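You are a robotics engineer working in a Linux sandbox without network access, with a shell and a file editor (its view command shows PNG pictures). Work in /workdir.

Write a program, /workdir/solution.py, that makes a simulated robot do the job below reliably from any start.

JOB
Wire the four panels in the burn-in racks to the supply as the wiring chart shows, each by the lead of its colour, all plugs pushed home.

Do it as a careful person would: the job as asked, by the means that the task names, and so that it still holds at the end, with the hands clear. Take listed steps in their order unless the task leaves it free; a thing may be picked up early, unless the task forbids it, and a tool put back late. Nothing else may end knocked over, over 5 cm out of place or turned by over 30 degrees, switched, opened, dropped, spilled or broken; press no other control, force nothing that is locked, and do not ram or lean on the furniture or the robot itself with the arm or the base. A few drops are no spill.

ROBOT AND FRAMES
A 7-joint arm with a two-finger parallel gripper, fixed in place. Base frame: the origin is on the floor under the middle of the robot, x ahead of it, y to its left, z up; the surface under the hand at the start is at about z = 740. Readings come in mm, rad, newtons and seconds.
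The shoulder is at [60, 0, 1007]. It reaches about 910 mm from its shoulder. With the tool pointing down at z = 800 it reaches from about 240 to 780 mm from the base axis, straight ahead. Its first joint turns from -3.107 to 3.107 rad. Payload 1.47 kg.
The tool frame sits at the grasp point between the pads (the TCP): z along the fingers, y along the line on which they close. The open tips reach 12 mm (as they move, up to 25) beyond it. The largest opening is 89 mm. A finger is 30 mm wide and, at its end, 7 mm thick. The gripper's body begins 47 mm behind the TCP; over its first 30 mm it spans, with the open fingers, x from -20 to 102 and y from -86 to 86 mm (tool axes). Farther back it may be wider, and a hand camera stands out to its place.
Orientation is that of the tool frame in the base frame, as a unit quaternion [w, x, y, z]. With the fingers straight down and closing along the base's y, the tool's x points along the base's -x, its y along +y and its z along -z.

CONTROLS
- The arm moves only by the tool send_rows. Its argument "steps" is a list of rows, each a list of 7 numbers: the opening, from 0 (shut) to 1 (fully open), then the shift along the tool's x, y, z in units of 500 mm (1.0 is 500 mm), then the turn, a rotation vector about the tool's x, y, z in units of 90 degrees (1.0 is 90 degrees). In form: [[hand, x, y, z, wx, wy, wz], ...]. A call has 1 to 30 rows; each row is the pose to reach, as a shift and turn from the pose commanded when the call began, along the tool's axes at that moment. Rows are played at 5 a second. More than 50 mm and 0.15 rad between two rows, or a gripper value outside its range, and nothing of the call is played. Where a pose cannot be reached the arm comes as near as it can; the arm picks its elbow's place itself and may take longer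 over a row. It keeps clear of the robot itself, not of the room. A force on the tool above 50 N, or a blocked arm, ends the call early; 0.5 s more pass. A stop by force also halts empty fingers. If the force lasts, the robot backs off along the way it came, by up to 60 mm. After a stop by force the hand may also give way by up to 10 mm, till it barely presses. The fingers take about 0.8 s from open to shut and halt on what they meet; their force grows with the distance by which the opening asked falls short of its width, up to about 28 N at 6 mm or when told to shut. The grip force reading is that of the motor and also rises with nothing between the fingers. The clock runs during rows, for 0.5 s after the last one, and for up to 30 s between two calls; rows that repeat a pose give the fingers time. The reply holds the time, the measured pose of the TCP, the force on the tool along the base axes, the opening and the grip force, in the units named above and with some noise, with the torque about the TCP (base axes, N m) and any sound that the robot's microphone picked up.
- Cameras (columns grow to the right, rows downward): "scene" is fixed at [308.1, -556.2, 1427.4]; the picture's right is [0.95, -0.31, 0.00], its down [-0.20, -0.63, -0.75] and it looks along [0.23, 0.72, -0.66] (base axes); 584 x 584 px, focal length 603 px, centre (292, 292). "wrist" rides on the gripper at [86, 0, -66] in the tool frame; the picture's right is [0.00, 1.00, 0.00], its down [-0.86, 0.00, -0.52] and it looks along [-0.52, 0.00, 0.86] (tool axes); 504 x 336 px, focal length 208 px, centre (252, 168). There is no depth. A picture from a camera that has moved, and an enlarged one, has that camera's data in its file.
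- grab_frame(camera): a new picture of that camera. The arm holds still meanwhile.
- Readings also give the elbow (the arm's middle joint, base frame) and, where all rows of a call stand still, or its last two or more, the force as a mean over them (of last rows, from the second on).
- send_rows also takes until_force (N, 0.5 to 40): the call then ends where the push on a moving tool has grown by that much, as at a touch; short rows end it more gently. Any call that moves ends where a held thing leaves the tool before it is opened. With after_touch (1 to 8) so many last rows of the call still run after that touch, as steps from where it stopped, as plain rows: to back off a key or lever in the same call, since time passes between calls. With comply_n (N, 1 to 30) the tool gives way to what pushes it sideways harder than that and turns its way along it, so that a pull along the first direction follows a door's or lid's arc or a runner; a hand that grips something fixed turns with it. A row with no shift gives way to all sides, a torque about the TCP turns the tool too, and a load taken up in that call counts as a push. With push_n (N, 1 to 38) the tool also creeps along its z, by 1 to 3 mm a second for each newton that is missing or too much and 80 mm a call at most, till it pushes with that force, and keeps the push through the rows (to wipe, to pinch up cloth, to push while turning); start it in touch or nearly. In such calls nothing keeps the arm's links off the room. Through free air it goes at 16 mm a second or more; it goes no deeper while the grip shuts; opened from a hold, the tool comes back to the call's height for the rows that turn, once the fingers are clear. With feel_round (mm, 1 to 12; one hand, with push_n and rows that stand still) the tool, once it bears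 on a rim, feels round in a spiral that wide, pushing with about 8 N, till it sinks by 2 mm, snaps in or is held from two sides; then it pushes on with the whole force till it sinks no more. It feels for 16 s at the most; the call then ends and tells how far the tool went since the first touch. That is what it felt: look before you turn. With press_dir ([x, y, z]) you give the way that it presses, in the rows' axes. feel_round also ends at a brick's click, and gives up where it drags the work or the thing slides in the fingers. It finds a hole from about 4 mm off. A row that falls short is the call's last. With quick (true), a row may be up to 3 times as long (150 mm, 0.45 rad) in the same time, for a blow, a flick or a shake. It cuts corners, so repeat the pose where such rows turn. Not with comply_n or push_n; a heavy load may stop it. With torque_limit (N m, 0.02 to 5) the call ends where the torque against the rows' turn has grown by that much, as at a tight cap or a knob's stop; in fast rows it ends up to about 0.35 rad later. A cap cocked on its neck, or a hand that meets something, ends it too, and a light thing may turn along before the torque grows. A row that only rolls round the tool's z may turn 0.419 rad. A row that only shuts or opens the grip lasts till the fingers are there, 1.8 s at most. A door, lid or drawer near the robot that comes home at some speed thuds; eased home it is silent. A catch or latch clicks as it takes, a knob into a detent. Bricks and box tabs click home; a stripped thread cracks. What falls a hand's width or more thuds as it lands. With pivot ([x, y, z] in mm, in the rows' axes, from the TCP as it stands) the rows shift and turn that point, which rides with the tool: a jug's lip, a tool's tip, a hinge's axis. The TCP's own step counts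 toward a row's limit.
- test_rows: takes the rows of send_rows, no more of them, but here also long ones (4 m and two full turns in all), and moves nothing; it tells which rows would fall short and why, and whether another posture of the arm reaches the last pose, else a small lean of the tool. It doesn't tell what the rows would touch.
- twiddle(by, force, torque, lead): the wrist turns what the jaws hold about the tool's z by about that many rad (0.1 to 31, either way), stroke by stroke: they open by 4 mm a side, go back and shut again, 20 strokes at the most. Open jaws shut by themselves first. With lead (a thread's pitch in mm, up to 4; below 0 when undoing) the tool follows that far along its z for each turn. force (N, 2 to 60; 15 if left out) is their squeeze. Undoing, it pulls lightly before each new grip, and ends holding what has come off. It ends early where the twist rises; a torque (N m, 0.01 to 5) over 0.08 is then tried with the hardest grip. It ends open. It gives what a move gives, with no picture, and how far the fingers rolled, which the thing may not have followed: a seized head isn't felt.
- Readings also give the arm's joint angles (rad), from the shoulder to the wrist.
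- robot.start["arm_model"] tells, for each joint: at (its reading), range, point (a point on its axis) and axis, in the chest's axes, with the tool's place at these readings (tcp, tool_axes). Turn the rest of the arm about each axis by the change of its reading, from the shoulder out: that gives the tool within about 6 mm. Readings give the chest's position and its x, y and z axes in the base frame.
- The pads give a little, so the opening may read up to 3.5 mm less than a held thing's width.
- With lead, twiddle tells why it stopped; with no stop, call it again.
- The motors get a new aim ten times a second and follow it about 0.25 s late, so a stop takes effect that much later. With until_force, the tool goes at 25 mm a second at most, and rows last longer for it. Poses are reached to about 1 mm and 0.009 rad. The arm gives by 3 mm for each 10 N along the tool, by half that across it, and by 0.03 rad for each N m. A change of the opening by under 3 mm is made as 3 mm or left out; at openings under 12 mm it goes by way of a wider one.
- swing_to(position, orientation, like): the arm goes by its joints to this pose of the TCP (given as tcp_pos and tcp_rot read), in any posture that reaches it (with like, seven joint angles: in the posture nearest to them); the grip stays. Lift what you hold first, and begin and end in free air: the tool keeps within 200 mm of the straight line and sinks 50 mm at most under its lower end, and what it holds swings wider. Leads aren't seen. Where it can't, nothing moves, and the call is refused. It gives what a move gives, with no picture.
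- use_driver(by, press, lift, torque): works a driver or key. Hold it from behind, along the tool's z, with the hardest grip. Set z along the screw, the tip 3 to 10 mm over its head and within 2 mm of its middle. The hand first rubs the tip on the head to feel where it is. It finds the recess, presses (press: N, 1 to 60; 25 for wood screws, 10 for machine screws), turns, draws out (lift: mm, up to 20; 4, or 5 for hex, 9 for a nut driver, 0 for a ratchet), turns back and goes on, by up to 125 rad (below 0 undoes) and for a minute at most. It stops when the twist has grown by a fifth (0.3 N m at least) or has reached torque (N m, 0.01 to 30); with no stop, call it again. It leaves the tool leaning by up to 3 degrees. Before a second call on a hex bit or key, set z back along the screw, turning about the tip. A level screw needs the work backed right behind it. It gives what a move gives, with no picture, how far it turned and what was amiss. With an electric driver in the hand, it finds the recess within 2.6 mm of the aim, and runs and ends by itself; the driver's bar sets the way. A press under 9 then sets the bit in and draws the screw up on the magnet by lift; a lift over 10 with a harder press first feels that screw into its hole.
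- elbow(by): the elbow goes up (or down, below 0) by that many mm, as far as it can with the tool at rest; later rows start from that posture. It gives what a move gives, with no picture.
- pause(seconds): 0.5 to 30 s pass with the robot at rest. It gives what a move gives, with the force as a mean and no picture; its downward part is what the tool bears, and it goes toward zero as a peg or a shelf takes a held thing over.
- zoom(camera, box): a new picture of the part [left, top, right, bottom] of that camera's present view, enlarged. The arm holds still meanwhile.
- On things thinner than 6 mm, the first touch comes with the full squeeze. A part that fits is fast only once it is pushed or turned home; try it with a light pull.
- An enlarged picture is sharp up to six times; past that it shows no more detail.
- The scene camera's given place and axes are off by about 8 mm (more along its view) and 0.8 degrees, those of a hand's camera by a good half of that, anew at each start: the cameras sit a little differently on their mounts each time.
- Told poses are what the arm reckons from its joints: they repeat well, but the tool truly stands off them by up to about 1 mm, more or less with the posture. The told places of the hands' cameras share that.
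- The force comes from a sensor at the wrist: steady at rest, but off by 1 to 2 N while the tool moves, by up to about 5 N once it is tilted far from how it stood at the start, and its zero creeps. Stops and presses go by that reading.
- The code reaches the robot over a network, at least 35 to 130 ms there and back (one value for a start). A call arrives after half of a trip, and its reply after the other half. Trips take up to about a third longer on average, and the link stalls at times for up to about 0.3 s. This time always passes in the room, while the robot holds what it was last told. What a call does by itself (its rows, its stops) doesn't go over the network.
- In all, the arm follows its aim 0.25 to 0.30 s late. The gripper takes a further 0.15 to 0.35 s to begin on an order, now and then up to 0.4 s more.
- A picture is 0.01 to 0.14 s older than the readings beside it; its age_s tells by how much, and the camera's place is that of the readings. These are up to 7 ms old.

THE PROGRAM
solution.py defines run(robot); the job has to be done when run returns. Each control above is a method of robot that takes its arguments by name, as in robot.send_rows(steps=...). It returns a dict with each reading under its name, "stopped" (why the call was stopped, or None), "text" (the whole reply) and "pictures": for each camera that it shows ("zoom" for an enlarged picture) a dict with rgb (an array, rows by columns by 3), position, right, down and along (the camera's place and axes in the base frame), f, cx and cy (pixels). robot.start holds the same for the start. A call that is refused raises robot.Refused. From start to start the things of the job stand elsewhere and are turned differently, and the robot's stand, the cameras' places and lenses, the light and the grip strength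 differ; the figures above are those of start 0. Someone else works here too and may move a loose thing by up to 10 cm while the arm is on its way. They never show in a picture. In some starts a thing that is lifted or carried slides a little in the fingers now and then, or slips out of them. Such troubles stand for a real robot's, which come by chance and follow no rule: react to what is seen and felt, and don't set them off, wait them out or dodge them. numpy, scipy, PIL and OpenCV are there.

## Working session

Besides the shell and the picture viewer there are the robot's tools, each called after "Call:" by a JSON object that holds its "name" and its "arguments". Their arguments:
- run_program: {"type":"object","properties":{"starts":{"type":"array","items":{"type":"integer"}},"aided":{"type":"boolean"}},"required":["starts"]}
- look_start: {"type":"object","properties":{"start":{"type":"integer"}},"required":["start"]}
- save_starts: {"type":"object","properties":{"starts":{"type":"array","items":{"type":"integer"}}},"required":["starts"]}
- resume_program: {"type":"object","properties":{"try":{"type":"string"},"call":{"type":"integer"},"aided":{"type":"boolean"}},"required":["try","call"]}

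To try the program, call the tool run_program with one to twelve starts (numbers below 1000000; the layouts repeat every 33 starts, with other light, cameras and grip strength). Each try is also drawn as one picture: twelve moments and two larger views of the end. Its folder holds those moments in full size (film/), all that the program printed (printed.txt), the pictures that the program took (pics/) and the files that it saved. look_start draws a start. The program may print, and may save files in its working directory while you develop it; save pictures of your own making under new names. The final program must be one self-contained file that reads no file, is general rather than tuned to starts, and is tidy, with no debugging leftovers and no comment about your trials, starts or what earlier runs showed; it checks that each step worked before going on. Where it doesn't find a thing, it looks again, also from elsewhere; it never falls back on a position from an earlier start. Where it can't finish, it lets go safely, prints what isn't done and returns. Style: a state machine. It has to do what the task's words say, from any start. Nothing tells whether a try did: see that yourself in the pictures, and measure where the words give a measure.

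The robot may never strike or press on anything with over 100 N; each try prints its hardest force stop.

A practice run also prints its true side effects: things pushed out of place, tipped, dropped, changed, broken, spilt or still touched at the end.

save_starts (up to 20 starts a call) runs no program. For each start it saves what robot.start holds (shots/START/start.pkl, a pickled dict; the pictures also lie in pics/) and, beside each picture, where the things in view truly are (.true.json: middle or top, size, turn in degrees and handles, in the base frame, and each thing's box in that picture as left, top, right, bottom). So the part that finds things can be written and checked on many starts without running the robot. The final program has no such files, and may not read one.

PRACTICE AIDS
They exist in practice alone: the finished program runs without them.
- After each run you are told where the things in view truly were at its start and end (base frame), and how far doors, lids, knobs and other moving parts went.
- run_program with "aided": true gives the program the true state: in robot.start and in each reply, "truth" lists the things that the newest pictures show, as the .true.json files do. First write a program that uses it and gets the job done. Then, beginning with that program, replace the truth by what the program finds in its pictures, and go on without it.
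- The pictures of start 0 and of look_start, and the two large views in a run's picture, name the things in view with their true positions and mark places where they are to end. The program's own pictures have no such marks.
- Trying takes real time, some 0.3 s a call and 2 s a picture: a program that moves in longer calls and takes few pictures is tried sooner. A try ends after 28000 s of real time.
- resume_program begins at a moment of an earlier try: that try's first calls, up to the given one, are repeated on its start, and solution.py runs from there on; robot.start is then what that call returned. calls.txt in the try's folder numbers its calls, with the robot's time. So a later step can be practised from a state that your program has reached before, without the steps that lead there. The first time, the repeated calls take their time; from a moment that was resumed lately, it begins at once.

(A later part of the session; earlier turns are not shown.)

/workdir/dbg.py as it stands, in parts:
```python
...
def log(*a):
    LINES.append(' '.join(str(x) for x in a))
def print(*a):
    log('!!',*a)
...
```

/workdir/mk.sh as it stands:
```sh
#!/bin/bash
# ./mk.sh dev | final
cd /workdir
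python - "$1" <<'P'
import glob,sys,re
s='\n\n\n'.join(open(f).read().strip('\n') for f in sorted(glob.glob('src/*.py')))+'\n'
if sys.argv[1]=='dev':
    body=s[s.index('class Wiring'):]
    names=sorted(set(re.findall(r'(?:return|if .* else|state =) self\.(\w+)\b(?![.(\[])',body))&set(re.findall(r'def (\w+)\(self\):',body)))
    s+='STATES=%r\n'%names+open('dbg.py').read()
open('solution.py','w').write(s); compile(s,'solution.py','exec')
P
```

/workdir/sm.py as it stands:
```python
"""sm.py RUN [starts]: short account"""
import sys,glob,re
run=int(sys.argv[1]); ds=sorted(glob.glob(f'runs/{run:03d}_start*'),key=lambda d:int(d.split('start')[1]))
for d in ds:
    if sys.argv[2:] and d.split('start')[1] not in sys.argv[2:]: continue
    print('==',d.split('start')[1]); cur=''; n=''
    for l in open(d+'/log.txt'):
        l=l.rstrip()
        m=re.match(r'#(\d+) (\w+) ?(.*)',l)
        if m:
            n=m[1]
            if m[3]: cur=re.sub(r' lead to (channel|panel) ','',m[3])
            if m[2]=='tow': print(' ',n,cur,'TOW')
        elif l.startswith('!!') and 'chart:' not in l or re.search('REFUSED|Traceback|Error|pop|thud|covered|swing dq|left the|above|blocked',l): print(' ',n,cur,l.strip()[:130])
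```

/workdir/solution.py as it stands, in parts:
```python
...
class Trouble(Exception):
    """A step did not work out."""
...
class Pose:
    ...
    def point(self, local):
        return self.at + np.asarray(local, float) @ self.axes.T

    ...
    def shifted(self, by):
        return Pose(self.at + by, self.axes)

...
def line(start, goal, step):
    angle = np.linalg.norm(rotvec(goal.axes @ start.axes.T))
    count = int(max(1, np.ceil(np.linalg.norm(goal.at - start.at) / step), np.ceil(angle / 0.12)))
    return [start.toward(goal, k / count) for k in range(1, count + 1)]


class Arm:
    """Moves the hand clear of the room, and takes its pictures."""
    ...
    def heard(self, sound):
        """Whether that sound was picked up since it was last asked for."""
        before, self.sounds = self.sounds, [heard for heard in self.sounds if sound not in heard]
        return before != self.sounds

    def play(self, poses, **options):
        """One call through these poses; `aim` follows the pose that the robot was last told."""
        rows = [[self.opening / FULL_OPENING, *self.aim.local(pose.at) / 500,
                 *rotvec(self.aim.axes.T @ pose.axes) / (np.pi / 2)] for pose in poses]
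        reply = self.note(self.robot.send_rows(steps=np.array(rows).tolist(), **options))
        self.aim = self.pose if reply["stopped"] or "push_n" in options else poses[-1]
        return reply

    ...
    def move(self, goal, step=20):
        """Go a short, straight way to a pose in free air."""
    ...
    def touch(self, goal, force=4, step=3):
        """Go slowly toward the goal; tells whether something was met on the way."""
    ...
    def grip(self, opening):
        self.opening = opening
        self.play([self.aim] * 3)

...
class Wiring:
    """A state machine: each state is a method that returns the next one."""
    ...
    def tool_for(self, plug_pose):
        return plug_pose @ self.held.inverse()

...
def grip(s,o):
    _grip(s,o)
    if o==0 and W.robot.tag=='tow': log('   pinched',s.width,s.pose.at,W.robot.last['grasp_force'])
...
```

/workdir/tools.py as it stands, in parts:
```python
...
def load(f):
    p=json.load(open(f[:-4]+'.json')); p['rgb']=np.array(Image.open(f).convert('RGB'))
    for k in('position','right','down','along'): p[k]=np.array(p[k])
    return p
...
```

```bash
cd /workdir; for s in 1 2 4 5; do echo == $s; grep -E '   T |NOT ARR|again' runs/020_start$s/log.txt | sed -E 's/ +/ /g; s/\[ /[/g; s/ T //; s/feel //; s/pre //; s/touch //; s/end //; s/stopped|the commanded.*//' | cut -c1-110 | head -34; done
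```

```text
== 1
 #76 heard snap  in row 3: it sank and bears again, or is held from two sides; the commanded pose is now the m
D first0 4 [0.3 -0.6] [-7.6 0.1 0.2] [0.2 0.2 0.3] OK 10s 
D trial 0 [-0.7 -0. ] [-6.6 -1.3 -0. ] [-5.9 -0.7 -0. ] FAIL 3s the force on the tool changed by as much as wa
 #85 heard snap  in row 3: it sank and bears again, or is held from two sides; the commanded pose is now the m
D redo0 4 [1.4 -0.2] [-7.7 0.7 -0. ] [-0.2 -0.3 -0.4] OK 6s 
 NOT ARRIVED [-10.2 -0.6 -0.6] [0.2 0.4 -0.4]
 again [-12.6 -0.2 -1.1]
 #92 heard snap  in row 3: it sank and bears again, or is held from two sides; the commanded pose is now the m
D trial 2 [-0.2 -1.1] [-7.8 -0.1 -0.4] [0.1 0. -0.4] OK 9s 
 #98 heard snap  in row 3: it sank and bears again, or is held from two sides; the commanded pose is now the m
D trial 4 [0.1 0. ] [-6.8 0.1 0.3] [0.1 -0.3 0. ] OK 6s 
D trial 0 [-0.5 -0.3] [-6.1 -0.9 0.2] [-5.9 -0.6 0.2] FAIL 2s the force on the tool changed by as much as was 
 #107 heard snap  in row 3: it sank and bears again, or is held from two sides; the commanded pose is now the 
D redo0 4 [0.6 0.3] [-7.3 0. 0.1] [0.4 0.1 -0.4] OK 9s 
 NOT ARRIVED [0. 0.1 0.1] [16.8 -9.5 -3.7]
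 again [-24. 0.3 1.4]
 #114 heard snap  in row 3: it sank and bears again, or is held from two sides; the commanded pose is now the 
D trial 2 [0.3 1.4] [-8.9 -0.2 0.9] [-0.6 0.1 0.1] OK 16s 
 NOT ARRIVED [-0. 0. -0.1] [17.2 -9. -4.7]
 again [-21. 1.5 0.5]
 #121 heard snap  in row 3: it sank and bears again, or is held from two sides; the commanded pose is now the 
D trial 4 [1.5 0.5] [-7. 1.1 0.4] [-0.4 -0. 0.1] OK 6s 
D trial 0 [-0.4 -0.1] [-7.1 -0.1 -0. ] [-5.8 -0.9 0.1] FAIL 3s the force on the tool changed by as much as was
 #130 heard snap  in row 3: it sank and bears again, or is held from two sides; the commanded pose is now the 
D redo0 4 [0.8 -1.1] [-7.2 0.1 -0.1] [0.3 -0. -0.3] OK 8s 
 #136 heard snap  in row 3: it sank and bears again, or is held from two sides; the commanded pose is now the 
D trial 2 [-0.7 0.6] [-6.2 -1.2 0.2] [0.1 0. -0.1] OK 8s 
 #142 heard snap  in row 3: it sank and bears again, or is held from two sides; the commanded pose is now the 
D trial 4 [-0.9 -0.1] [-6.5 -1.2 0.2] [-0. 0.2 0.2] OK 6s 
 #168 heard snap  in row 3: it sank and bears again, or is held from two sides; the commanded pose is now the 
A first0 4 [0. 0.3] [-4.3 0.4 -0. ] [2.5 -0.4 -0.3] OK 6s 
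A trial 0 [0.2 -0.6] [-7.7 -0.3 -1. ] [-5.8 0.4 0.5] FAIL 3s the force on the tool changed by as much as was a
 #177 heard snap  in row 3: it sank and bears again, or is held from two sides; the commanded pose is now the 
A redo0 4 [-1.1 -0.5] [-7.2 -0.5 0.6] [-0. -0. 0.] OK 8s 
== 2
 #66 heard snap  in row 3: it sank and bears again, or is held from two sides; the commanded pose is now the m
D first0 4 [-0.3 0.5] [-6.2 -0.9 0.2] [0.5 1. 0.8] OK 8s 
 NOT ARRIVED [-10. 1. 0.5] [1.2 -1.1 -0.8]
 again [-13.9 -0.2 0.5]
D trial 0 [-0.2 0.5] [-7.8 -0.8 0.3] [-6.4 -1.1 0.2] FAIL 3s the force on the tool changed by as much as was a
 #76 heard snap  in row 3: it sank and bears again, or is held from two sides; the commanded pose is now the m
D redo0 4 [0.5 0.3] [-7.4 -0.1 0.3] [-0.3 -0. 0. ] OK 9s 
 NOT ARRIVED [0. 0. 0.1] [18.4 -10. -2.9]
 again [-24.2 -0.4 -2.1]
D trial 2 [-0.4 -2.1] [-8.7 0.1 -2. ] [-6.2 0.1 -1.5] FAIL 18s 
 NOT ARRIVED [-6.1 2. 1.9] [-0.9 -1.2 -2.2]
 again [-11.3 1. -0.1]
D redo0 4 [1. -0.1] [-7.4 0.5 0.4] [-0.2 0.2 0.4] OK 9s 
D trial 4 [0. -0.] [-6.8 0.3 0.3] [0.3 -0.1 -0.1] OK 7s 
 NOT ARRIVED [0.1 0. 0.1] [18.6 -12. -4.6]
 again [-0. 0.1 0.1]
D trial 0 [0.1 0.1] [-0. 0. 0.1] [-0. -0. -0.] FAIL 2s the force on the tool changed by as much as was asked; 
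 NOT ARRIVED [-0. -0. 0.1] [19.3 -7.9 -3.3]
 again [-24.1 -0.9 0.6]
 #104 heard snap  in row 3: it sank and bears again, or is held from two sides; the commanded pose is now the 
D redo0 4 [-0.9 0.6] [-8.7 -0.7 0.6] [-0.5 0.1 0.2] OK 9s 
 #110 heard snap  in row 3: it sank and bears again, or is held from two sides; the commanded pose is now the 
D trial 2 [-0.1 -0.1] [-6.6 -0.6 0.1] [-0.5 -0.1 -0.2] OK 7s 
 NOT ARRIVED [0. -0. -0.] [19. -10.7 -4.8]
 again [-24.1 -0.6 1.3]
 #117 heard snap  in row 3: it sank and bears again, or is held from two sides; the commanded pose is now the 
D trial 4 [-0.6 1.3] [-8.7 0.2 0.5] [-0.2 -0.1 -0.1] OK 9s 
D trial 0 [-0.4 0.2] [-5.2 -1.2 0.4] [-4.8 -0.7 0.4] FAIL 3s the force on the tool changed by as much as was a
 #126 heard snap  in row 3: it sank and bears again, or is held from two sides; the commanded pose is now the 
D redo0 4 [0. -1.2] [-5.9 -0.6 0.3] [-0.3 -0. 0.3] OK 9s 
 NOT ARRIVED [0.1 0. 0. ] [16.1 -7.5 -4.2]
 again [-19.8 0.9 1.5]
D trial 2 [0.9 1.5] [-8.5 -1.1 -0. ] [-2.4 -0.1 0.2] FAIL 17s 
 NOT ARRIVED [-5.3 2.9 2.7] [0.4 -1.5 -0.7]
== 4
 #65 heard snap  in row 3: it sank and bears again, or is held from two sides; the commanded pose is now the m
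D first0 4 [0.4 -0.5] [-7.7 0.1 -1. ] [0.3 -0.2 0.2] OK 7s 
 NOT ARRIVED [0.1 0.1 0.1] [18.3 2.6 -9.4]
 again [-20.8 0.1 2.8]
D trial 0 [0.1 2.8] [-9.2 0. 0.1] [-7.4 -0.1 -0.3] FAIL 3s the force on the tool changed by as much as was ask
 #75 heard snap  in row 3: it sank and bears again, or is held from two sides; the commanded pose is now the m
D redo0 4 [0.4 1.9] [-8.2 -0.3 0.5] [-0.9 -0.2 0.1] OK 6s 
 #81 heard snap  in row 3: it sank and bears again, or is held from two sides; the commanded pose is now the m
D trial 2 [0.8 -1.6] [-6.6 1.1 -1.7] [-0.1 0.2 -0.3] OK 7s 
 NOT ARRIVED [0. -0.1 0.1] [16.8 1.1 -9.2]
 again [-0. -0.1 0.2]
 #88 heard snap  in row 3: it sank and bears again, or is held from two sides; the commanded pose is now the m
D trial 4 [-0.1 0.2] [-9.1 0.3 0.1] [-1.5 0.5 0. ] OK 18s 
D trial 0 [0.5 0. ] [-6.7 -0. -1. ] [-5.8 0. -0.4] FAIL 3s the force on the tool changed by as much as was ask
 #97 heard snap  in row 3: it sank and bears again, or is held from two sides; the commanded pose is now the m
D redo0 4 [0.1 0.4] [-6.6 -0. -0.5] [0. 0.2 -0. ] OK 7s 
 #103 heard snap  in row 3: it sank and bears again, or is held from two sides; the commanded pose is now the 
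D trial 2 [-0.4 0.3] [-6.7 -0.1 -0.6] [0.1 -0. -0.5] OK 16s 
 #109 heard snap  in row 3: it sank and bears again, or is held from two sides; the commanded pose is now the 
D trial 4 [0.1 0.7] [-7.1 0.1 0.3] [-0.1 -0. -0.4] OK 10s 
D trial 0 [0.9 1.1] [-7.2 0.2 0.2] [-5.8 0.2 -0.4] FAIL 3s the force on the tool changed by as much as was ask
 #118 heard snap  in row 3: it sank and bears again, or is held from two sides; the commanded pose is now the 
D redo0 4 [-0.2 0.4] [-6.2 -0.1 -0.1] [0.4 0.3 0.4] OK 7s 
 NOT ARRIVED [0.1 0.1 0. ] [18.6 4.9 -11.3]
 again [-31. -0.3 -3.5]
 #125 heard snap  in row 3: it sank and bears again, or is held from two sides; the commanded pose is now the 
D trial 2 [-0.3 -3.5] [-9. -1.1 0.6] [-1.6 0.2 0.3] OK 15s 
 #131 heard snap  in row 3: it sank and bears again, or is held from two sides; the commanded pose is now the 
D trial 4 [-0.2 1. ] [-6.5 -0. -1. ] [-0.4 0.1 -0.1] OK 7s 
 #156 heard snap  in row 3: it sank and bears again, or is held from two sides; the commanded pose is now the 
A first0 4 [0.2 -0.3] [-6.4 0.9 -0.5] [0.7 1.4 -0.7] OK 6s 
 NOT ARRIVED [-3. -0.8 0.4] [8.9 4.7 -4. ]
 again [-20. 0.3 -0.6]
A trial 0 [0.3 -0.6] [-8.1 -0.2 -0.7] [-6.2 0.8 -0.1] FAIL 3s the force on the tool changed by as much as was 
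== 5
 #77 heard snap  in row 3: it sank and bears again, or is held from two sides; the commanded pose is now the m
D first0 4 [0.4 -0.3] [-5.8 -0.6 0.2] [1. -0.8 0.2] OK 5s 
D trial 0 [0.7 0.1] [-6.5 -0.7 0.1] [-5.5 -0.4 0.4] FAIL 3s the force on the tool changed by as much as was as
 #86 heard snap  in row 3: it sank and bears again, or is held from two sides; the commanded pose is now the m
D redo0 4 [0.3 0.3] [-7.1 0.1 0.2] [0.3 0.2 -0.1] OK 6s 
 #92 heard snap  in row 3: it sank and bears again, or is held from two sides; the commanded pose is now the m
D trial 2 [-0.9 -0.5] [-8. -0.8 -0.9] [0.6 -0.2 -0.3] OK 6s 
 #98 heard snap  in row 3: it sank and bears again, or is held from two sides; the commanded pose is now the m
D trial 4 [-0.4 0.8] [-6.2 -0.5 0.2] [0.4 -0.1 -0.2] OK 8s 
 NOT ARRIVED [0. -0.1 0.1] [16.8 -12.9 -3. ]
 again [-0. 0.1 0.1]
D trial 0 [0.1 0.1] [-0.1 0.1 -0. ] [-0.2 0.1 -0.1] FAIL 2s the force on the tool changed by as much as was as
 NOT ARRIVED [-0.1 0. -0. ] [15.7 -11.8 -2.7]
 again [-0.2 0.2 0. ]
D redo0 4 [0.2 0. ] [-0.2 -0. 0. ] [0.7 0. 1.7] FAIL 17s 
 NOT ARRIVED [0.7 -0.1 1.6] [8.3 -15.9 -2.8]
 again [0.4 -0. 1.5]
D redo1 4 [-0. 1.5] [0.4 -0.2 1.4] [0.6 0.6 2.3] FAIL 17s 
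 NOT ARRIVED [0.8 -0.1 1.7] [3.8 -0.8 4.6]
 again [0.6 -0.2 1.6]
D redo2 4 [-0.2 1.6] [0.6 -0.3 1.6] [1.4 -0.8 1.9] FAIL 17s 
A first0 4 [-0.5 -0.2] [-5.9 0.6 -0.6] [-3.9 0.1 0.7] FAIL 17s 
 NOT ARRIVED [-4.4 -0.3 0.6] [-2.2 0.9 2.2]
 again [-11.1 -2.9 -3.5]
A first1 4 [-2.9 -3.5] [-5.5 -3. -3.5] [-5.1 -6.8 5.5] FAIL 8s 
 NOT ARRIVED [-5.1 -3.8 2.4] [-2.6 -1.1 0.5]
 again [-10.3 0.2 0.2]
A first2 4 [0.2 0.2] [-6.8 0.7 0. ] [-2.5 0.1 1.6] FAIL 17s 
 #206 heard snap  in row 3: it sank and bears again, or is held from two sides; the commanded pose is now the 
B first0 4 [-0. -0.3] [-6.6 0.8 -0.9] [0.1 1.1 -1.1] OK 4s 
 NOT ARRIVED [-8.9 -0.2 0.2] [-0.1 -0.2 -0.6]
 again [-14.7 0.5 0.8]
B trial 0 [0.5 0.8] [-6.3 1.2 -0. ] [-5.9 1.4 -0.1] FAIL 3s the force on the tool changed by as much as was as
B redo0 4 [-1.3 -0.6] [-7.5 -0.4 0.1] [-2.5 0.4 0.4] FAIL 17s 
```

```bash
cd /workdir; python - <<'E'
import re,collections,pickle,numpy as np
np.set_printoptions(precision=1,suppress=True)
C=collections.defaultdict(lambda:[0,0]); F=[]
for s in (1,2,4,5):
    for l in open(f'runs/020_start{s}/log.txt'):
        m=re.match(r'   T (\w) ([a-z]+)(\d?) feel (\d) pre (\[.*?\]) touch (\[.*?\]) end (\[.*?\]) (OK|FAIL) (\d+)s ?(.*)',l)
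        if m:
            k=(m[2]+m[3],m[4]); C[k][m[8]=='OK']+=1
            if m[8]=='FAIL' and m[4]!='0' and m[3] in('','0'): F.append(re.sub(' +',' ',' '.join((str(s),m[1],m[2],m[4],m[6],m[7],m[9],m[10][:30]))))
            if m[8]=='OK' and m[4]=='0': F.append('OK0 '+l.strip())
    for n,tag,name,k,r in pickle.load(open(f'runs/020_start{s}/calls.pkl','rb')):
        if r and r.get('stopped') and ('50' in r['stopped'] or 'block' in r['stopped']): print(s,n,tag,name,[a for a in k if a!='steps'],r['stopped'][:70],r['tcp_pos'])
print(dict(C)); print('\n'.join(F))
E
```

```text
1 403 carry send_rows ['push_n', 'press_dir', 'pivot', 'feel_round'] stopped in row 3: the force on the tool passed its limit at 50 N (the  [665.1, 353.3, 797.6]
2 87 carry send_rows ['push_n', 'press_dir', 'pivot', 'feel_round'] stopped in row 3: the force on the tool passed its limit at 50 N (the  [684.3, -236.5, 796.5]
2 93 carry send_rows ['push_n', 'press_dir', 'pivot', 'feel_round'] stopped in row 3: the force on the tool passed its limit at 50 N (the  [684.9, -236.4, 796.1]
4 259 carry send_rows ['push_n', 'press_dir', 'pivot', 'feel_round'] stopped in row 3: the force on the tool passed its limit at 50 N (the  [685.7, -105.9, 797.9]
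5 342 carry send_rows ['push_n', 'press_dir', 'pivot', 'feel_round'] stopped in row 3: the force on the tool passed its limit at 50 N (the  [735.3, -184.9, 796.4]
{('first0', '4'): [3, 15], ('trial', '0'): [32, 0], ('redo0', '4'): [14, 29], ('trial', '2'): [5, 21], ('trial', '4'): [6, 18], ('redo1', '4'): [11, 3], ('redo2', '4'): [11, 0], ('first1', '4'): [3, 0], ('first2', '4'): [2, 1]}
1 A redo 4 [0. 0.1 0.2] [ 0.8 -0.4 0. ] 18 
1 C first 4 [-6.9 0.4 -0.7] [-4.1 0.3 -0.6] 17 
1 C redo 4 [-0.3 0. 0. ] [ 0.1 -0.7 -0.6] 17 
1 B redo 4 [-4.1 0. -0.8] [-0.9 -0. 0.2] 10 it sank and bears again, or is
2 D trial 2 [-8.7 0.1 -2. ] [-6.2 0.1 -1.5] 18 
2 D trial 2 [-8.5 -1.1 -0. ] [-2.4 -0.1 0.2] 17 
2 A redo 4 [-6.7 0.6 0.1] [-6.2 9.8 8.9] 14 
2 A trial 4 [-0. -0.1 0.1] [-0.3 -0.2 2.6] 17 
2 A redo 4 [-0.3 -0. 2.5] [-0.3 -0. 2.5] 6 it sank and bears again, or is
2 B redo 4 [ 0.2 -0. 0.3] [0.8 0.2 0.8] 18 
2 A trial 2 [-0.1 0. 0.1] [-0.3 0.3 0.2] 4 it sank and bears again, or is
2 A redo 4 [-0.3 0.1 0.8] [0.3 0. 0.5] 17 
4 A trial 4 [ 0.1 -0. 0.1] [ 0.1 -0.2 -0.2] 5 it sank and bears again, or is
4 A redo 4 [ 0.1 0.1 -0. ] [ 1. 0.4 -0.6] 17 
4 C trial 2 [-0.2 -0.1 -0. ] [ 1. -0.2 0.6] 17 
4 C redo 4 [ 0.7 -0. 0.5] [ 0.8 -0.1 0.7] 7 it sank and bears again, or is
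4 B trial 4 [-0.2 -0.2 0. ] [ 0.7 -0.2 -0.2] 17 
4 B redo 4 [ 1.1 -0. -0.1] [ 1.6 -0.2 1.3] 17 
5 D redo 4 [-0.2 -0. 0. ] [0.7 0. 1.7] 17 
5 A first 4 [-5.9 0.6 -0.6] [-3.9 0.1 0.7] 17 
5 B redo 4 [-7.5 -0.4 0.1] [-2.5 0.4 0.4] 17 
5 B trial 4 [-8.2 -0.6 -0.6] [-2.7 0.4 0.3] 7 it sank and bears again, or is
5 B trial 4 [-8.1 -1. -0.6] [-2.6 0.4 -0.2] 6 it sank and bears again, or is
5 B redo 4 [-0.2 0. -0. ] [ 0.2 0.9 -0.6] 17 
5 D trial 2 [-6.8 -2.7 -1.5] [-6.5 -4.6 -2.8] 17 
5 D trial 4 [-8.2 0. 0.4] [-2.4 -0.1 -0.1] 17 
5 D redo 4 [-6.1 -4.7 8.7] [ 5.1 -6.6 14.3] 7 it sank and bears again, or is
5 A first 4 [-6. 0.5 -0.5] [-2.6 0. 1.5] 17 
```

```bash
cd /workdir; python - <<'E'
import pickle,numpy as np
np.set_printoptions(precision=1,suppress=True,linewidth=200)
C=pickle.load(open('runs/020_start3/calls.pkl','rb')); q=None; n=0
for _,tag,name,k,r in C:
    if r is None: print('REF',np.array(q),np.array(k['like']),np.array(k['position']).round())
    else:
        d=np.abs(np.array(r['joint angles'])-k['like']).max()
        if d>0.3: print('dq ',np.array(q or [0]),np.array(k['like']),np.array(r['joint angles']))
        elif k['like'][5]<0: n+=1
        q=r['joint angles']
print(len(C),n,'ok with q6<0')
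E
```

```text
dq  [-0.1  0.2 -0.   2.1  2.4 -1.4  0.1] [-0.1  0.5  0.1  2.3  1.6 -1.6  0.5] [-1.7 -1.6  1.6  2.7  0.1  0.4  2.3]
142 23 ok with q6<0
```

```bash
cd /workdir; cat > exp_ins.py <<'E'

CAP=400
rng=np.random.default_rng(1)
def attempt(s,home,way,m,tip,label,off):
    arm=s.arm; seatax=s.task.plan.seat.axes
    E=lambda: (arm.pose.point(tip)-home.point(tip))@seatax
    F=lambda: np.array(s.robot.last['wrist_force'])
    h=home.shifted(seatax@[0,*off])
    for k in range(4):
        if E()[0]<-9: break
        arm.play(line(arm.aim,arm.aim.shifted(-14*way),3))
    arm.move(h.shifted(-12*way),5); zero=F()
    arm.heard('snap'); e0=E()
    arm.touch(h.shifted(3*way),3); e1=E(); t=s.robot.last['clock']; pd=dict(press_dir=(arm.aim.axes.T@way).tolist(),pivot=tip.tolist()); extra=''
    if m=='feel': r=arm.play([arm.aim]*3,push_n=30,feel_round=4,**pd)
    elif m=='push': r=arm.play([arm.aim]*8,push_n=32,**pd)
    elif m=='comply': r=arm.play([arm.aim]*15,push_n=30,comply_n=3,**pd)
    elif m=='null':
        for k in range(16):
            f=F()-zero; p=-f@way; side=f+p*way; extra+=' %.1f:%.0f/%.0f'%(E()[0],p,np.linalg.norm(side))
            if p>33 or 'snap' in arm.sounds: break
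            r=arm.play([arm.aim.shifted(2*way+0.15*side)])
    ok=arm.heard('snap')
    log('   T',s.task.name[-1],label,m,'pre',e0[1:],'touch',e1,'end',E(),'OK' if ok else 'FAIL','%.0fs'%(r['clock']-t),(F()-zero)@seatax,extra)
    arm.aim=arm.pose
    return ok
def exp_insert(s):
    arm, shape, seat = s.arm, s.plug.shape, s.task.plan.seat
    home, way = s.tool_for(seat), seat.axes[:, 0]; tip=s.held.point([20,0,0]); nominal=home
    def seatit(home,label,off,ms):
        for m in ms:
            if attempt(s,home,way,m,tip,label,off): return
        arm.move(arm.aim.shifted(-30*way),5); raise Trouble('cannot seat')
    seatit(home,'first',(0,0),('null','feel','feel'))
    for m in ('comply','push','feel','comply','null'):
        arm.grip(shape.width+5); arm.aim=arm.pose; at=arm.pose.point(tip)
        arm.play([Pose(at-nominal.axes@tip,nominal.axes)]*2); arm.grip(0); home=Pose(arm.pose.point(tip)-nominal.axes@tip,nominal.axes)
        off=rng.normal(size=2)*0.7
        if not attempt(s,home,way,m,tip,'trial',off): seatit(home,'redo',off,('feel','feel'))
    return s.release
exp_insert.__name__='insert'; Wiring.insert=exp_insert
_lt=Wiring.list_tasks
def lt(s,*a):
    _lt(s,*a)
    for t in s.tasks[:4]: t.failures=99
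    for t in s.tasks[4:]: t.failures=13; t.after=None
    s.tasks=s.tasks[:4]+[s.tasks[k] for k in (4,6,7,5)]
Wiring.list_tasks=lt
Wiring.inspect=lambda s: None
_h=Arm.heard
Arm.heard=lambda s,x: _h(s,x) and x!='pop'
E
./mk.sh dev; cat exp_ins.py >> solution.py
```

```text
(no output)
```

Call:
{"name": "run_program", "arguments": {"starts": [1,2,4,5]}}

```text
start 1: the program ran to its end; ended at 286 s after 219 calls; force stops 6, the hardest at 60 N; side effects: burn yellow lead is still touched; picture: runs/021_start1/film.png
truly, at the start (base frame, mm): red test lead middle [425.0, 108.0, 742.0]; flat red plug middle [464.0, -150.0, 746.0], turned -97.0 degrees; round red plug middle [386.0, 368.0, 746.0], turned 10.0 degrees; yellow test lead middle [495.0, 115.0, 742.0]; flat yellow plug middle [495.0, 376.0, 746.0], turned -136.0 degrees; round yellow plug middle [495.0, -147.0, 746.0], turned 1.0 degrees; blue test lead middle [558.0, -59.0, 742.0]; flat blue plug middle [498.0, -312.0, 746.0], turned -102.0 degrees; round blue plug middle [623.0, 195.0, 746.0], turned -12.0 degrees; white test lead middle [557.0, 95.0, 743.0]; flat white plug middle [567.0, 356.0, 746.0], turned -131.0 degrees; round white plug middle [554.0, -167.0, 746.0], turned -22.0 degrees
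truly, at the end (base frame, mm): red test lead middle [602.0, 6.0, 750.0]; flat red plug middle [693.0, -202.0, 774.0], turned -36.0 degrees; round red plug middle [446.0, 209.0, 746.0], turned -147.0 degrees; yellow test lead middle [582.0, 284.0, 776.0]; flat yellow plug middle [686.0, 435.0, 789.0], turned 90.0 degrees; round yellow plug middle [520.0, 46.0, 746.0], turned -12.0 degrees; blue test lead middle [534.0, -84.0, 743.0]; flat blue plug middle [497.0, -317.0, 746.0], turned 85.0 degrees; round blue plug middle [613.0, 159.0, 746.0], turned 114.0 degrees; white test lead middle [580.0, 95.0, 743.0]; flat white plug middle [567.0, 355.0, 746.0], turned -21.0 degrees; round white plug middle [558.0, -163.0, 746.0], turned 163.0 degrees; wiring chart middle [882.0, 69.0, 908.0], turned -90.0 degrees
done 0 fails [99, 99, 99, 99, 15, 14, 15, 14] calls 219 clock 286.2 cpu 12

start 2: the program ran to its end; ended at 351 s after 266 calls; force stops 0; side effects: none; picture: runs/021_start2/film.png
truly, at the start (base frame, mm): red test lead middle [439.0, 38.0, 742.0]; flat red plug middle [447.0, -223.0, 746.0], turned -104.0 degrees; round red plug middle [430.0, 300.0, 746.0], turned 4.0 degrees; yellow test lead middle [474.0, 180.0, 742.0]; flat yellow plug middle [462.0, 439.0, 746.0], turned -102.0 degrees; round yellow plug middle [497.0, -79.0, 746.0], turned 5.0 degrees; blue test lead middle [538.0, 97.0, 743.0]; flat blue plug middle [518.0, -155.0, 746.0], turned -82.0 degrees; round blue plug middle [542.0, 344.0, 746.0], turned 12.0 degrees; white test lead middle [554.0, 182.0, 742.0]; flat white plug middle [550.0, 443.0, 746.0], turned -103.0 degrees; round white plug middle [559.0, -80.0, 746.0], turned 3.0 degrees; terminal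 block middle [513.0, -568.0, 764.0], turned -90.0 degrees
truly, at the end (base frame, mm): red test lead middle [505.0, 8.0, 746.0]; flat red plug middle [448.0, -225.0, 749.0], turned -92.0 degrees; yellow test lead middle [482.0, 257.0, 743.0]; flat yellow plug middle [463.0, 445.0, 746.0], turned -8.0 degrees; round yellow plug middle [491.0, 41.0, 746.0], turned -30.0 degrees; blue test lead middle [644.0, -46.0, 754.0]; flat blue plug middle [561.0, -156.0, 750.0], turned 5.0 degrees; white test lead middle [571.0, 188.0, 746.0]; flat white plug middle [551.0, 440.0, 746.0], turned 87.0 degrees; round white plug middle [557.0, -72.0, 746.0], turned 166.0 degrees
done 0 fails [99, 99, 99, 99, 14, 14, 14, 14] calls 266 clock 351.2 cpu 11

start 4: the program ran to its end; ended at 399 s after 295 calls; force stops 7, the hardest at 55 N; side effects: none; picture: runs/021_start4/film.png
truly, at the start (base frame, mm): red test lead middle [494.0, -10.0, 743.0]; flat red plug middle [543.0, -266.0, 746.0], turned 102.0 degrees; round red plug middle [454.0, 247.0, 746.0], turned 0.0 degrees; yellow test lead middle [479.0, 66.0, 742.0]; flat yellow plug middle [494.0, 326.0, 746.0], turned -115.0 degrees; round yellow plug middle [471.0, -195.0, 746.0], turned -1.0 degrees; blue test lead middle [520.0, 163.0, 744.0]; flat blue plug middle [550.0, -95.0, 747.0], turned 12.0 degrees; round blue plug middle [517.0, 425.0, 746.0], turned -179.0 degrees; white test lead middle [575.0, 216.0, 742.0]; flat white plug middle [565.0, 476.0, 746.0], turned -116.0 degrees; round white plug middle [585.0, -46.0, 746.0], turned 4.0 degrees
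truly, at the end (base frame, mm): red test lead middle [550.0, 8.0, 775.0]; flat red plug middle [683.0, -125.0, 791.0], turned 89.0 degrees; round red plug middle [463.0, 242.0, 746.0], turned -162.0 degrees; yellow test lead middle [456.0, 259.0, 746.0]; flat yellow plug middle [450.0, 347.0, 750.0], turned -93.0 degrees; round yellow plug middle [496.0, 68.0, 746.0], turned -27.0 degrees; blue test lead middle [531.0, 138.0, 745.0]; flat blue plug middle [565.0, -88.0, 747.0], turned 1.0 degrees; round blue plug middle [432.0, 336.0, 746.0], turned -109.0 degrees; white test lead middle [555.0, 371.0, 790.0]; flat white plug middle [686.0, 403.0, 789.0], turned 90.0 degrees; round white plug middle [548.0, 187.0, 746.0], turned -165.0 degrees; wiring chart middle [896.0, 131.0, 908.0], turned -90.0 degrees
done 0 fails [99, 99, 99, 99, 14, 14, 15, 16] calls 295 clock 398.7 cpu 20

start 5: the program ran to its end; ended at 280 s after 217 calls; force stops 5, the hardest at 54 N; side effects: none; picture: runs/021_start5/film.png
truly, at the start (base frame, mm): red test lead middle [560.0, 0.0, 742.0]; flat red plug middle [601.0, -254.0, 746.0], turned -89.0 degrees; round red plug middle [496.0, 252.0, 746.0], turned 11.0 degrees; yellow test lead middle [506.0, 132.0, 742.0]; flat yellow plug middle [467.0, 389.0, 746.0], turned -116.0 degrees; round yellow plug middle [551.0, -125.0, 746.0], turned 6.0 degrees; blue test lead middle [583.0, 19.0, 744.0]; flat blue plug middle [485.0, -215.0, 746.0], turned 151.0 degrees; round blue plug middle [625.0, 266.0, 746.0], turned 6.0 degrees; white test lead middle [584.0, 189.0, 742.0]; flat white plug middle [558.0, 448.0, 746.0], turned -96.0 degrees; round white plug middle [611.0, -71.0, 746.0], turned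 8.0 degrees; terminal block middle [563.0, -518.0, 764.0], turned -90.0 degrees; striped relay middle [615.0, -516.0, 764.0], turned -90.0 degrees; heat sink middle [667.0, -520.0, 775.0], turned -90.0 degrees; pink kitting pad middle [615.0, -568.0, 749.0], turned -90.0 degrees
truly, at the end (base frame, mm): red test lead middle [565.0, 2.0, 742.0]; round red plug middle [496.0, 254.0, 746.0], turned 147.0 degrees; yellow test lead middle [604.0, 265.0, 746.0]; flat yellow plug middle [468.0, 387.0, 746.0], turned -138.0 degrees; round yellow plug middle [549.0, 64.0, 746.0], turned 174.0 degrees; blue test lead middle [627.0, -15.0, 744.0]; round blue plug middle [644.0, 214.0, 746.0], turned -157.0 degrees; white test lead middle [637.0, 233.0, 756.0]; flat white plug middle [722.0, 428.0, 774.0], turned 90.0 degrees; round white plug middle [605.0, -22.0, 746.0], turned -10.0 degrees; wiring chart middle [931.0, 125.0, 908.0], turned -88.0 degrees
done 0 fails [99, 99, 99, 99, 14, 14, 14, 15] calls 217 clock 279.7 cpu 14
```

```bash
cd /workdir; python - <<'E'
import re,collections
C=collections.defaultdict(lambda:[0,0]); F=[]
for s in (1,2,4,5):
    for l in open(f'runs/021_start{s}/log.txt'):
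        m=re.match(r'   T (\w) ([a-z]+) (\w+) pre (\[.*?\]) touch (\[.*?\]) end (\[.*?\]) (OK|FAIL) (\d+)s (\[.*?\]) ?(.*)',l)
        if m:
            C[m[2],m[3]][m[7]=='OK']+=1
            if m[2]=='first' and m[3]=='null' or m[3]=='comply' and s<3: F.append(re.sub(' +',' ',' '.join((str(s),m[1],m[2],m[3],m[4],m[6],m[7],m[9],m[10]))))
print(dict(C)); print('\n'.join(F))
E
python sm.py 21 | cut -c1-170
```

```text
{('first', 'null'): [3, 11]}
1 A first null [-0.3 -0.4] [ 0.7 -0.5 -0.3] OK [-15.2 -0.7 0.7] -6.5:1/0 -6.2:2/1 -5.6:5/2 -5.5:6/2 -5.4:8/2 -5.5:10/3 -5.4:13/5 -5.0:13/3 -4.9:15/4 -4.9:18/6 -4.8:19/6 0.7:15/1
1 D first null [0.1 0.1] [0.6 0.7 0.1] OK [-14.5 1.1 -0.6] -7.7:0/0 -6.6:2/0 -5.6:4/0 -5.3:6/3 -5.3:9/3 -5.4:12/4 -5.3:14/4 -5.3:16/6 -4.9:17/5 -4.7:20/6 0.6:14/1
1 C first null [-0.1 -0. ] [ 0.8 -0.2 -0.3] OK [-13.7 -2. -0.8] -6.3:1/0 -5.9:3/1 -5.7:5/0 -5.4:7/1 -5.4:10/2 -5.4:13/3 -4.9:15/3 -4.7:18/4 0.8:14/2
2 A first null [0.4 0.5] [-6.8 1.2 -0.3] FAIL [-29.1 -2.7 0.9] -8.3:0/1 -6.9:1/0 -7.0:3/2 -6.9:5/1 -6.9:7/3 -7.0:9/4 -6.9:11/3 -7.0:13/4 -6.9:15/4 -6.9:17/5 -7.0:19/4 -6.9:21/6 -6.8:23/5 -6.8:24/4 -6.9:26/5 -6.8:28/5
2 D first null [-0.3 0.2] [-6.1 -1.2 0.5] FAIL [-33.3 5.4 2.5] -7.1:0/1 -7.0:2/2 -6.2:3/2 -6.2:5/2 -6.3:8/3 -6.2:10/3 -6.1:13/5 -6.2:16/5 -6.1:17/4 -6.1:20/6 -6.2:21/4 -6.1:24/6 -6.2:27/6 -6.2:28/4 -6.2:31/6 -6.1:33/6
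2 C first null [-0.1 0.3] [-5.6 0.6 -0. ] FAIL [-33.5 -4.5 -1.5] -6.1:2/1 -5.6:3/1 -5.6:6/2 -5.6:9/2 -5.7:11/3 -5.8:14/5 -5.8:16/4 -5.8:19/4 -5.7:22/4 -5.7:24/5 -5.7:26/5 -5.7:29/6 -5.7:32/5 -5.6:34/5
2 B first null [-0.9 -0.4] [ 0.1 -0.9 0. ] OK [-12.5 0.2 0.2] -7.8:0/0 -6.9:2/0 -5.9:4/1 -5.8:6/3 -5.8:9/3 -5.7:11/4 -5.7:13/4 -5.6:16/5 -5.0:16/4 0.1:12/0
4 A first null [ 0.5 -0.4] [ 1.1 -0.2 -0.3] OK [-13.2 1.5 -1.8] -5.6:1/1 -5.3:3/1 -4.9:5/3 -4.9:6/1 -4.8:7/2 -4.8:10/4 -4.7:11/3 -4.8:13/5 -4.7:15/7 -4.5:17/6 -4.4:19/5 1.1:13/2
4 D first null [-0.8 -0.6] [ 0.3 -0. 0.5] OK [-17.2 -0.2 0.5] -7.8:0/0 -6.8:2/1 -6.1:4/1 -6.1:7/3 -6.1:9/2 -6.1:12/4 -6.0:15/6 -6.0:17/5 -5.8:18/5 -5.8:22/6 -5.6:23/6 0.3:17/1
4 C first null [0.1 0.1] [ 0.4 0.6 -0.7] OK [-14.9 -0.2 -0.7] -7.7:1/0 -7.1:3/0 -6.2:5/1 -6.2:7/1 -6.1:10/3 -6.1:13/4 -6.0:15/4 -6.0:18/5 -5.9:20/6 -5.0:22/7 0.4:15/1
4 B first null [ 0.1 -0. ] [ 1.7 -0.2 -0.6] OK [-14.2 -1.5 0.6] -5.0:1/0 -4.9:3/1 -4.4:5/1 -4.5:7/0 -4.5:9/4 -4.4:11/4 -4.4:13/3 -4.4:15/4 -3.7:17/6 -3.4:19/5 1.7:14/2
5 A first null [-0.2 -0.1] [-0.2 0.4 -0.3] OK [-15.8 -0.8 0.2] -6.9:1/1 -6.8:3/1 -6.1:5/2 -5.9:5/1 -5.8:7/2 -5.5:9/4 -5.5:10/2 -5.5:12/4 -5.5:14/5 -5.5:16/4 -5.4:17/3 -2.0:15/1 -0.2:16/1
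5 D first null [-0.7 0. ] [ 0.5 -0.4 -0.1] OK [-13.9 -0.3 -0. ] -6.7:0/1 -6.6:3/1 -5.7:4/1 -5.7:6/1 -5.6:9/3 -5.7:12/4 -5.6:14/4 -5.5:16/5 -4.9:16/4 -4.9:19/6 0.5:14/0
5 B first null [-0.1 -0.1] [-0.1 0.3 0.1] OK [-13.8 1.5 -1.3] -6.8:1/1 -6.8:3/1 -5.9:4/2 -6.0:5/1 -5.9:8/2 -6.0:10/4 -5.9:11/3 -5.9:14/4 -5.8:16/6 -5.8:17/6 -6.1:19/5 -0.1:14/2
== 1
  0  #6 swing dq [ 1.2  1.2 -1.8 -0.  -0.8 -0.1  1.7] [ 0.3  0.1  0.   2.6  0.4 -1.  -0.2]
  60 yellowA !! insert: the hand does not get to its goal
  88 yellowA #89 swing dq [-0.   0.2  0.  -0.3 -0.3  0.   1. ] [0.4 0.8 0.  1.4 0.9 0.8 0.6]
  88 yellowA !! recover: a move ended early: the force on the tool passed its limit at 51 N (the readings are from after the stop); the command
  118 blueD !! insert: a move ended early: stopped in row 3: the force on the tool passed its limit at 54 N (the readings are from after the s
  145 blueD #147 heard pop  [6.5, 1.8, 5.9]
  166 redC !! insert: the hand does not get to its goal
  192 redC #194 heard pop the force on the tool passed its limit at 60 N (the readings are from after the stop); the commanded pose is now th
  192 redC #194 swing dq [-0.1  0.5  0.  -0.9  0.6  0.2 -0.5] [-0.4  0.6  0.   1.8 -0.2  1.2  1.5]
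  192 redC !! recover: a move ended early: the force on the tool passed its limit at 60 N (the readings are from after the stop); the command
  206 whiteB !! grasp: the fingers closed to 14.7 mm
== 2
  0  #5 swing dq [-0.4  0.   0.5 -0.   0.  -0.  -0.1] [ 0.3  0.1  0.   2.6  0.4 -1.  -0.2]
  64 yellowA !! insert: the hand does not get to its goal
  93 yellowA #95 heard pop  [-0.7, 1.7, 1.1]
  119 blueD !! insert: the hand does not get to its goal
  147 blueD #148 heard pop  [1.4, -0.4, -1.2]
  182 redC !! insert: the hand does not get to its goal
  235 whiteB !! insert: the hand does not get to its goal
  260 whiteB #261 heard pop  [2.0, 0.3, 5.6]
== 4
  59 yellowA #82 heard pop  [0.0, 0.3, -0.6]
  59 yellowA !! insert: the hand does not get to its goal
  111 blueD #139 heard pop  [-0.5, 0.5, -0.2]
  111 blueD !! insert: the hand does not get to its goal
  177 redC !! insert: a move ended early: stopped in row 3: the force on the tool passed its limit at 55 N (the readings are from after the s
  203 redC #205 swing dq [ 0.   0.1  0.  -0.1  0.2 -0.1 -0.8] [-0.1  0.6 -0.   1.7 -0.8  1.  -0.3]
  203 redC !! recover: a move ended early: the force on the tool passed its limit at 50 N (the readings are from after the stop); the command
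  215 whiteB TOW
  263 whiteB !! insert: a move ended early: stopped in row 3: the force on the tool passed its limit at 50 N (the readings are from after the s
  291 whiteB !! recover: a move ended early: the force on the tool passed its limit at 50 N (the readings are from after the stop); the command
== 5
  59 yellowA !! insert: a move ended early: stopped in row 3: the force on the tool passed its limit at 54 N (the readings are from after the s
  87 yellowA #88 heard pop  [-0.2, 1.8, 0.2]
  124 blueD !! insert: the hand does not get to its goal
  151 blueD #153 heard pop  [1.2, 0.0, -0.6]
  164 redC TOW
  164 redC !! tow: there is no good place to draw the plug to
  185 whiteB !! insert: the hand does not get to its goal
  213 whiteB #214 heard pop the force on the tool passed its limit at 50 N (the readings are from after the stop); the commanded pose is now th
  213 whiteB #214 swing dq [-0.   0.2  0.  -0.4 -0.2  0.1  1. ] [0.4 1.  0.  1.1 0.9 1.  0.6]
  213 whiteB !! recover: a move ended early: the force on the tool passed its limit at 50 N (the readings are from after the stop); the command
```

```bash
cd /workdir; cat > cl.py <<'E'
"""cl.py RUN START from to"""
import pickle,sys,numpy as np
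np.set_printoptions(precision=1,suppress=True,linewidth=200)
for n,tag,name,k,r in pickle.load(open(f'runs/{int(sys.argv[1]):03d}_start{sys.argv[2]}/calls.pkl','rb')):
    if int(sys.argv[3])<=n<=int(sys.argv[4]) and (r is None or 'tcp_pos' in r):
        if r is None: print(n,'REFUSED',np.array(k.get('position',[]))); continue
        st=np.array(k['steps'][-1]) if 'steps' in k else None
        print(n,name[:5],'' if st is None else '%d %s %s'%(len(k['steps']),st[1:4]*500,st[4:]*90),[a for a in k if a not in('steps','position','orientation','like','press_dir','pivot')] or '','->',np.array(r['tcp_pos']),np.array(r['wrist_force']),r['gripper_width'],r.get('heard') or '',(r['stopped'] or '')[:45])
E
python cl.py 21 1 72 89; python cl.py 21 2 79 94 | cut -c1-150
```

```text
72 send_ 1 [1.3 0.2 1.5] [0. 0. 0.]  -> [686.1 414.  803.1] [-2.2 -1.6 10.6] 15.2  
73 send_ 1 [1.4 0.3 1.5] [0. 0. 0.]  -> [686.1 414.  803. ] [-3.9 -2.8 12.9] 15.2  
74 send_ 1 [1.5 0.6 1.4] [0. 0. 0.]  -> [685.6 413.8 802.5] [-2.5 -1.7 13.7] 15.2  
75 send_ 1 [1.4 0.4 1.5] [0. 0. 0.]  -> [685.5 413.7 802.4] [-3.4 -2.5 15.5] 15.2  
76 send_ 1 [1.5 0.5 1.4] [0. 0. 0.]  -> [685.5 413.7 802.3] [-4.9 -3.6 17.9] 15.2  
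77 send_ 1 [1.6 0.7 1.3] [0. 0. 0.]  -> [685.4 413.6 802.1] [-5.4 -3.  19.5] 15.2  
78 send_ 1 [1.5 0.8 1.4] [0. 0. 0.]  -> [685.3 413.8 796.7] [-0.8 -0.5 15.5] 15.2 snap 
79 send_ 3 [0. 0. 0.] [0. 0. 0.]  -> [685.3 413.8 796.8] [-0.3  0.   0.4] 20.0  
80 send_ 2 [-0.8 -0.4  0. ] [-0.6  1.2  0.3]  -> [684.4 413.7 793. ] [0.9 0.7 9.6] 20.0  
81 send_ 3 [0. 0. 0.] [0. 0. 0.]  -> [685.7 413.3 793.1] [ 1.5  1.6 10.9] 16.8  
82 send_ 5 [ -8.   -0.  -11.5] [0. 0. 0.]  -> [685.7 413.5 793.3] [12.6  7.3 -7. ] 16.8  
83 send_ 5 [ -8.   -0.  -11.5] [0. 0. 0.]  -> [685.7 413.6 793.5] [ 23.1  14.2 -24.1] 16.8  
84 send_ 5 [ -8.   -0.  -11.5] [0. 0. 0.]  -> [685.8 413.8 793.6] [ 33.2  20.9 -28.3] 16.8  
85 send_ 5 [ -8.   -0.  -11.5] [0. 0. 0.]  -> [685.8 413.9 793.4] [ 4.8  3.3 -1.9] 16.8  stopped in row 3: the force on the tool passe
86 send_ 3 [ -5.   -0.  -10.5] [ 0.  -2.  -0.9]  -> [685.6 413.4 793.1] [ 16.5  11.5 -17.5] 16.8  
87 send_ 3 [ -5.9  -0.3 -10.3] [-0.1 -0.5 -0.6]  -> [685.7 413.2 793.2] [ 22.4  16.3 -25. ] 16.8  
88 send_ 3 [ -6.   -0.1 -10.1] [ 0.3 -0.3 -0.4]  -> [685.7 413.1 793.1] [ 32.8  23.4 -28.6] 16.8  
89 swing   -> [685.6 412.7 793.2] [ 6.   3.4 -2.6] 16.8  the force on the tool passed its limit at 51 
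79 send_ 1 [1.3 0.5 1.5] [0. 0. 0.]  -> [687.4 414.5 804.6] [-3.7 -1.2 16.2] 15.2  
80 send_ 1 [1.3 0.5 1.5] [0. 0. 0.]  -> [687.4 414.4 804.5] [-4.2 -1.  18.2] 15.2  
81 send_ 1 [1.3 0.6 1.6] [0. 0. 0.]  -> [687.3 414.3 804.5] [-3.4 -0.8 20.1] 15.2  
82 send_ 1 [1.3 0.5 1.6] [0. 0. 0.]  -> [687.4 414.3 804.4] [-4.8 -1.8 22.4] 15.2  
83 send_ 1 [1.4 0.7 1.5] [0. 0. 0.]  -> [687.4 414.1 804.3] [-4.2 -1.8 24.1] 15.2  
84 send_ 1 [1.4 0.6 1.5] [0. 0. 0.]  -> [687.3 414.  804.2] [-3.6 -0.6 25.2] 15.2  
85 send_ 1 [1.3 0.5 1.6] [0. 0. 0.]  -> [687.4 414.  804.2] [-5.  -1.4 27.6] 15.2  
86 send_ 1 [1.4 0.7 1.5] [0. 0. 0.]  -> [687.3 413.9 804.1] [-4.6 -1.3 29.2] 15.2  
87 send_ 1 [1.4 0.6 1.5] [0. 0. 0.]  -> [687.2 413.8 804. ] [-3.   0.5 30.4] 15.2  
88 send_ 5 [ -7.4  -0.5 -11.9] [0. 0. 0.]  -> [687.2 414.2 804.3] [ 5.1  4.8 14.7] 15.2  
89 send_ 5 [ -7.4  -0.5 -11.9] [0. 0. 0.]  -> [684.8 414.  802.6] [10.7  9.9 -2.2] 15.2  
90 send_ 5 [ -7.4  -0.5 -11.9] [0. 0. 0.]  -> [682.4 411.2 815.9] [-0.7  1.4  1.2] 15.2  
91 send_ 8 [18.4  1.4 30.9] [-1.6  2.2  0.9]  -> [683.3 411.9 805.1] [-11.6  -6.6  28.7] 15.2  
92 send_ 2 [-4.8 -3.6 -3. ] [ 1.1 -0.6  0. ]  -> [686.2 414.9 798.1] [-5.9 -1.4 15.9] 14.8 snap 
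93 send_ 3 [ -5.6  -0.7 -10.5] [ 0.3 -0.6 -0.4]  -> [685.9 414.9 798.3] [1.4 4.  1.8] 14.8  
94 swing   -> [685.7 415.2 798.9] [ 3.5  3.9 -5.7] 14.8  
```

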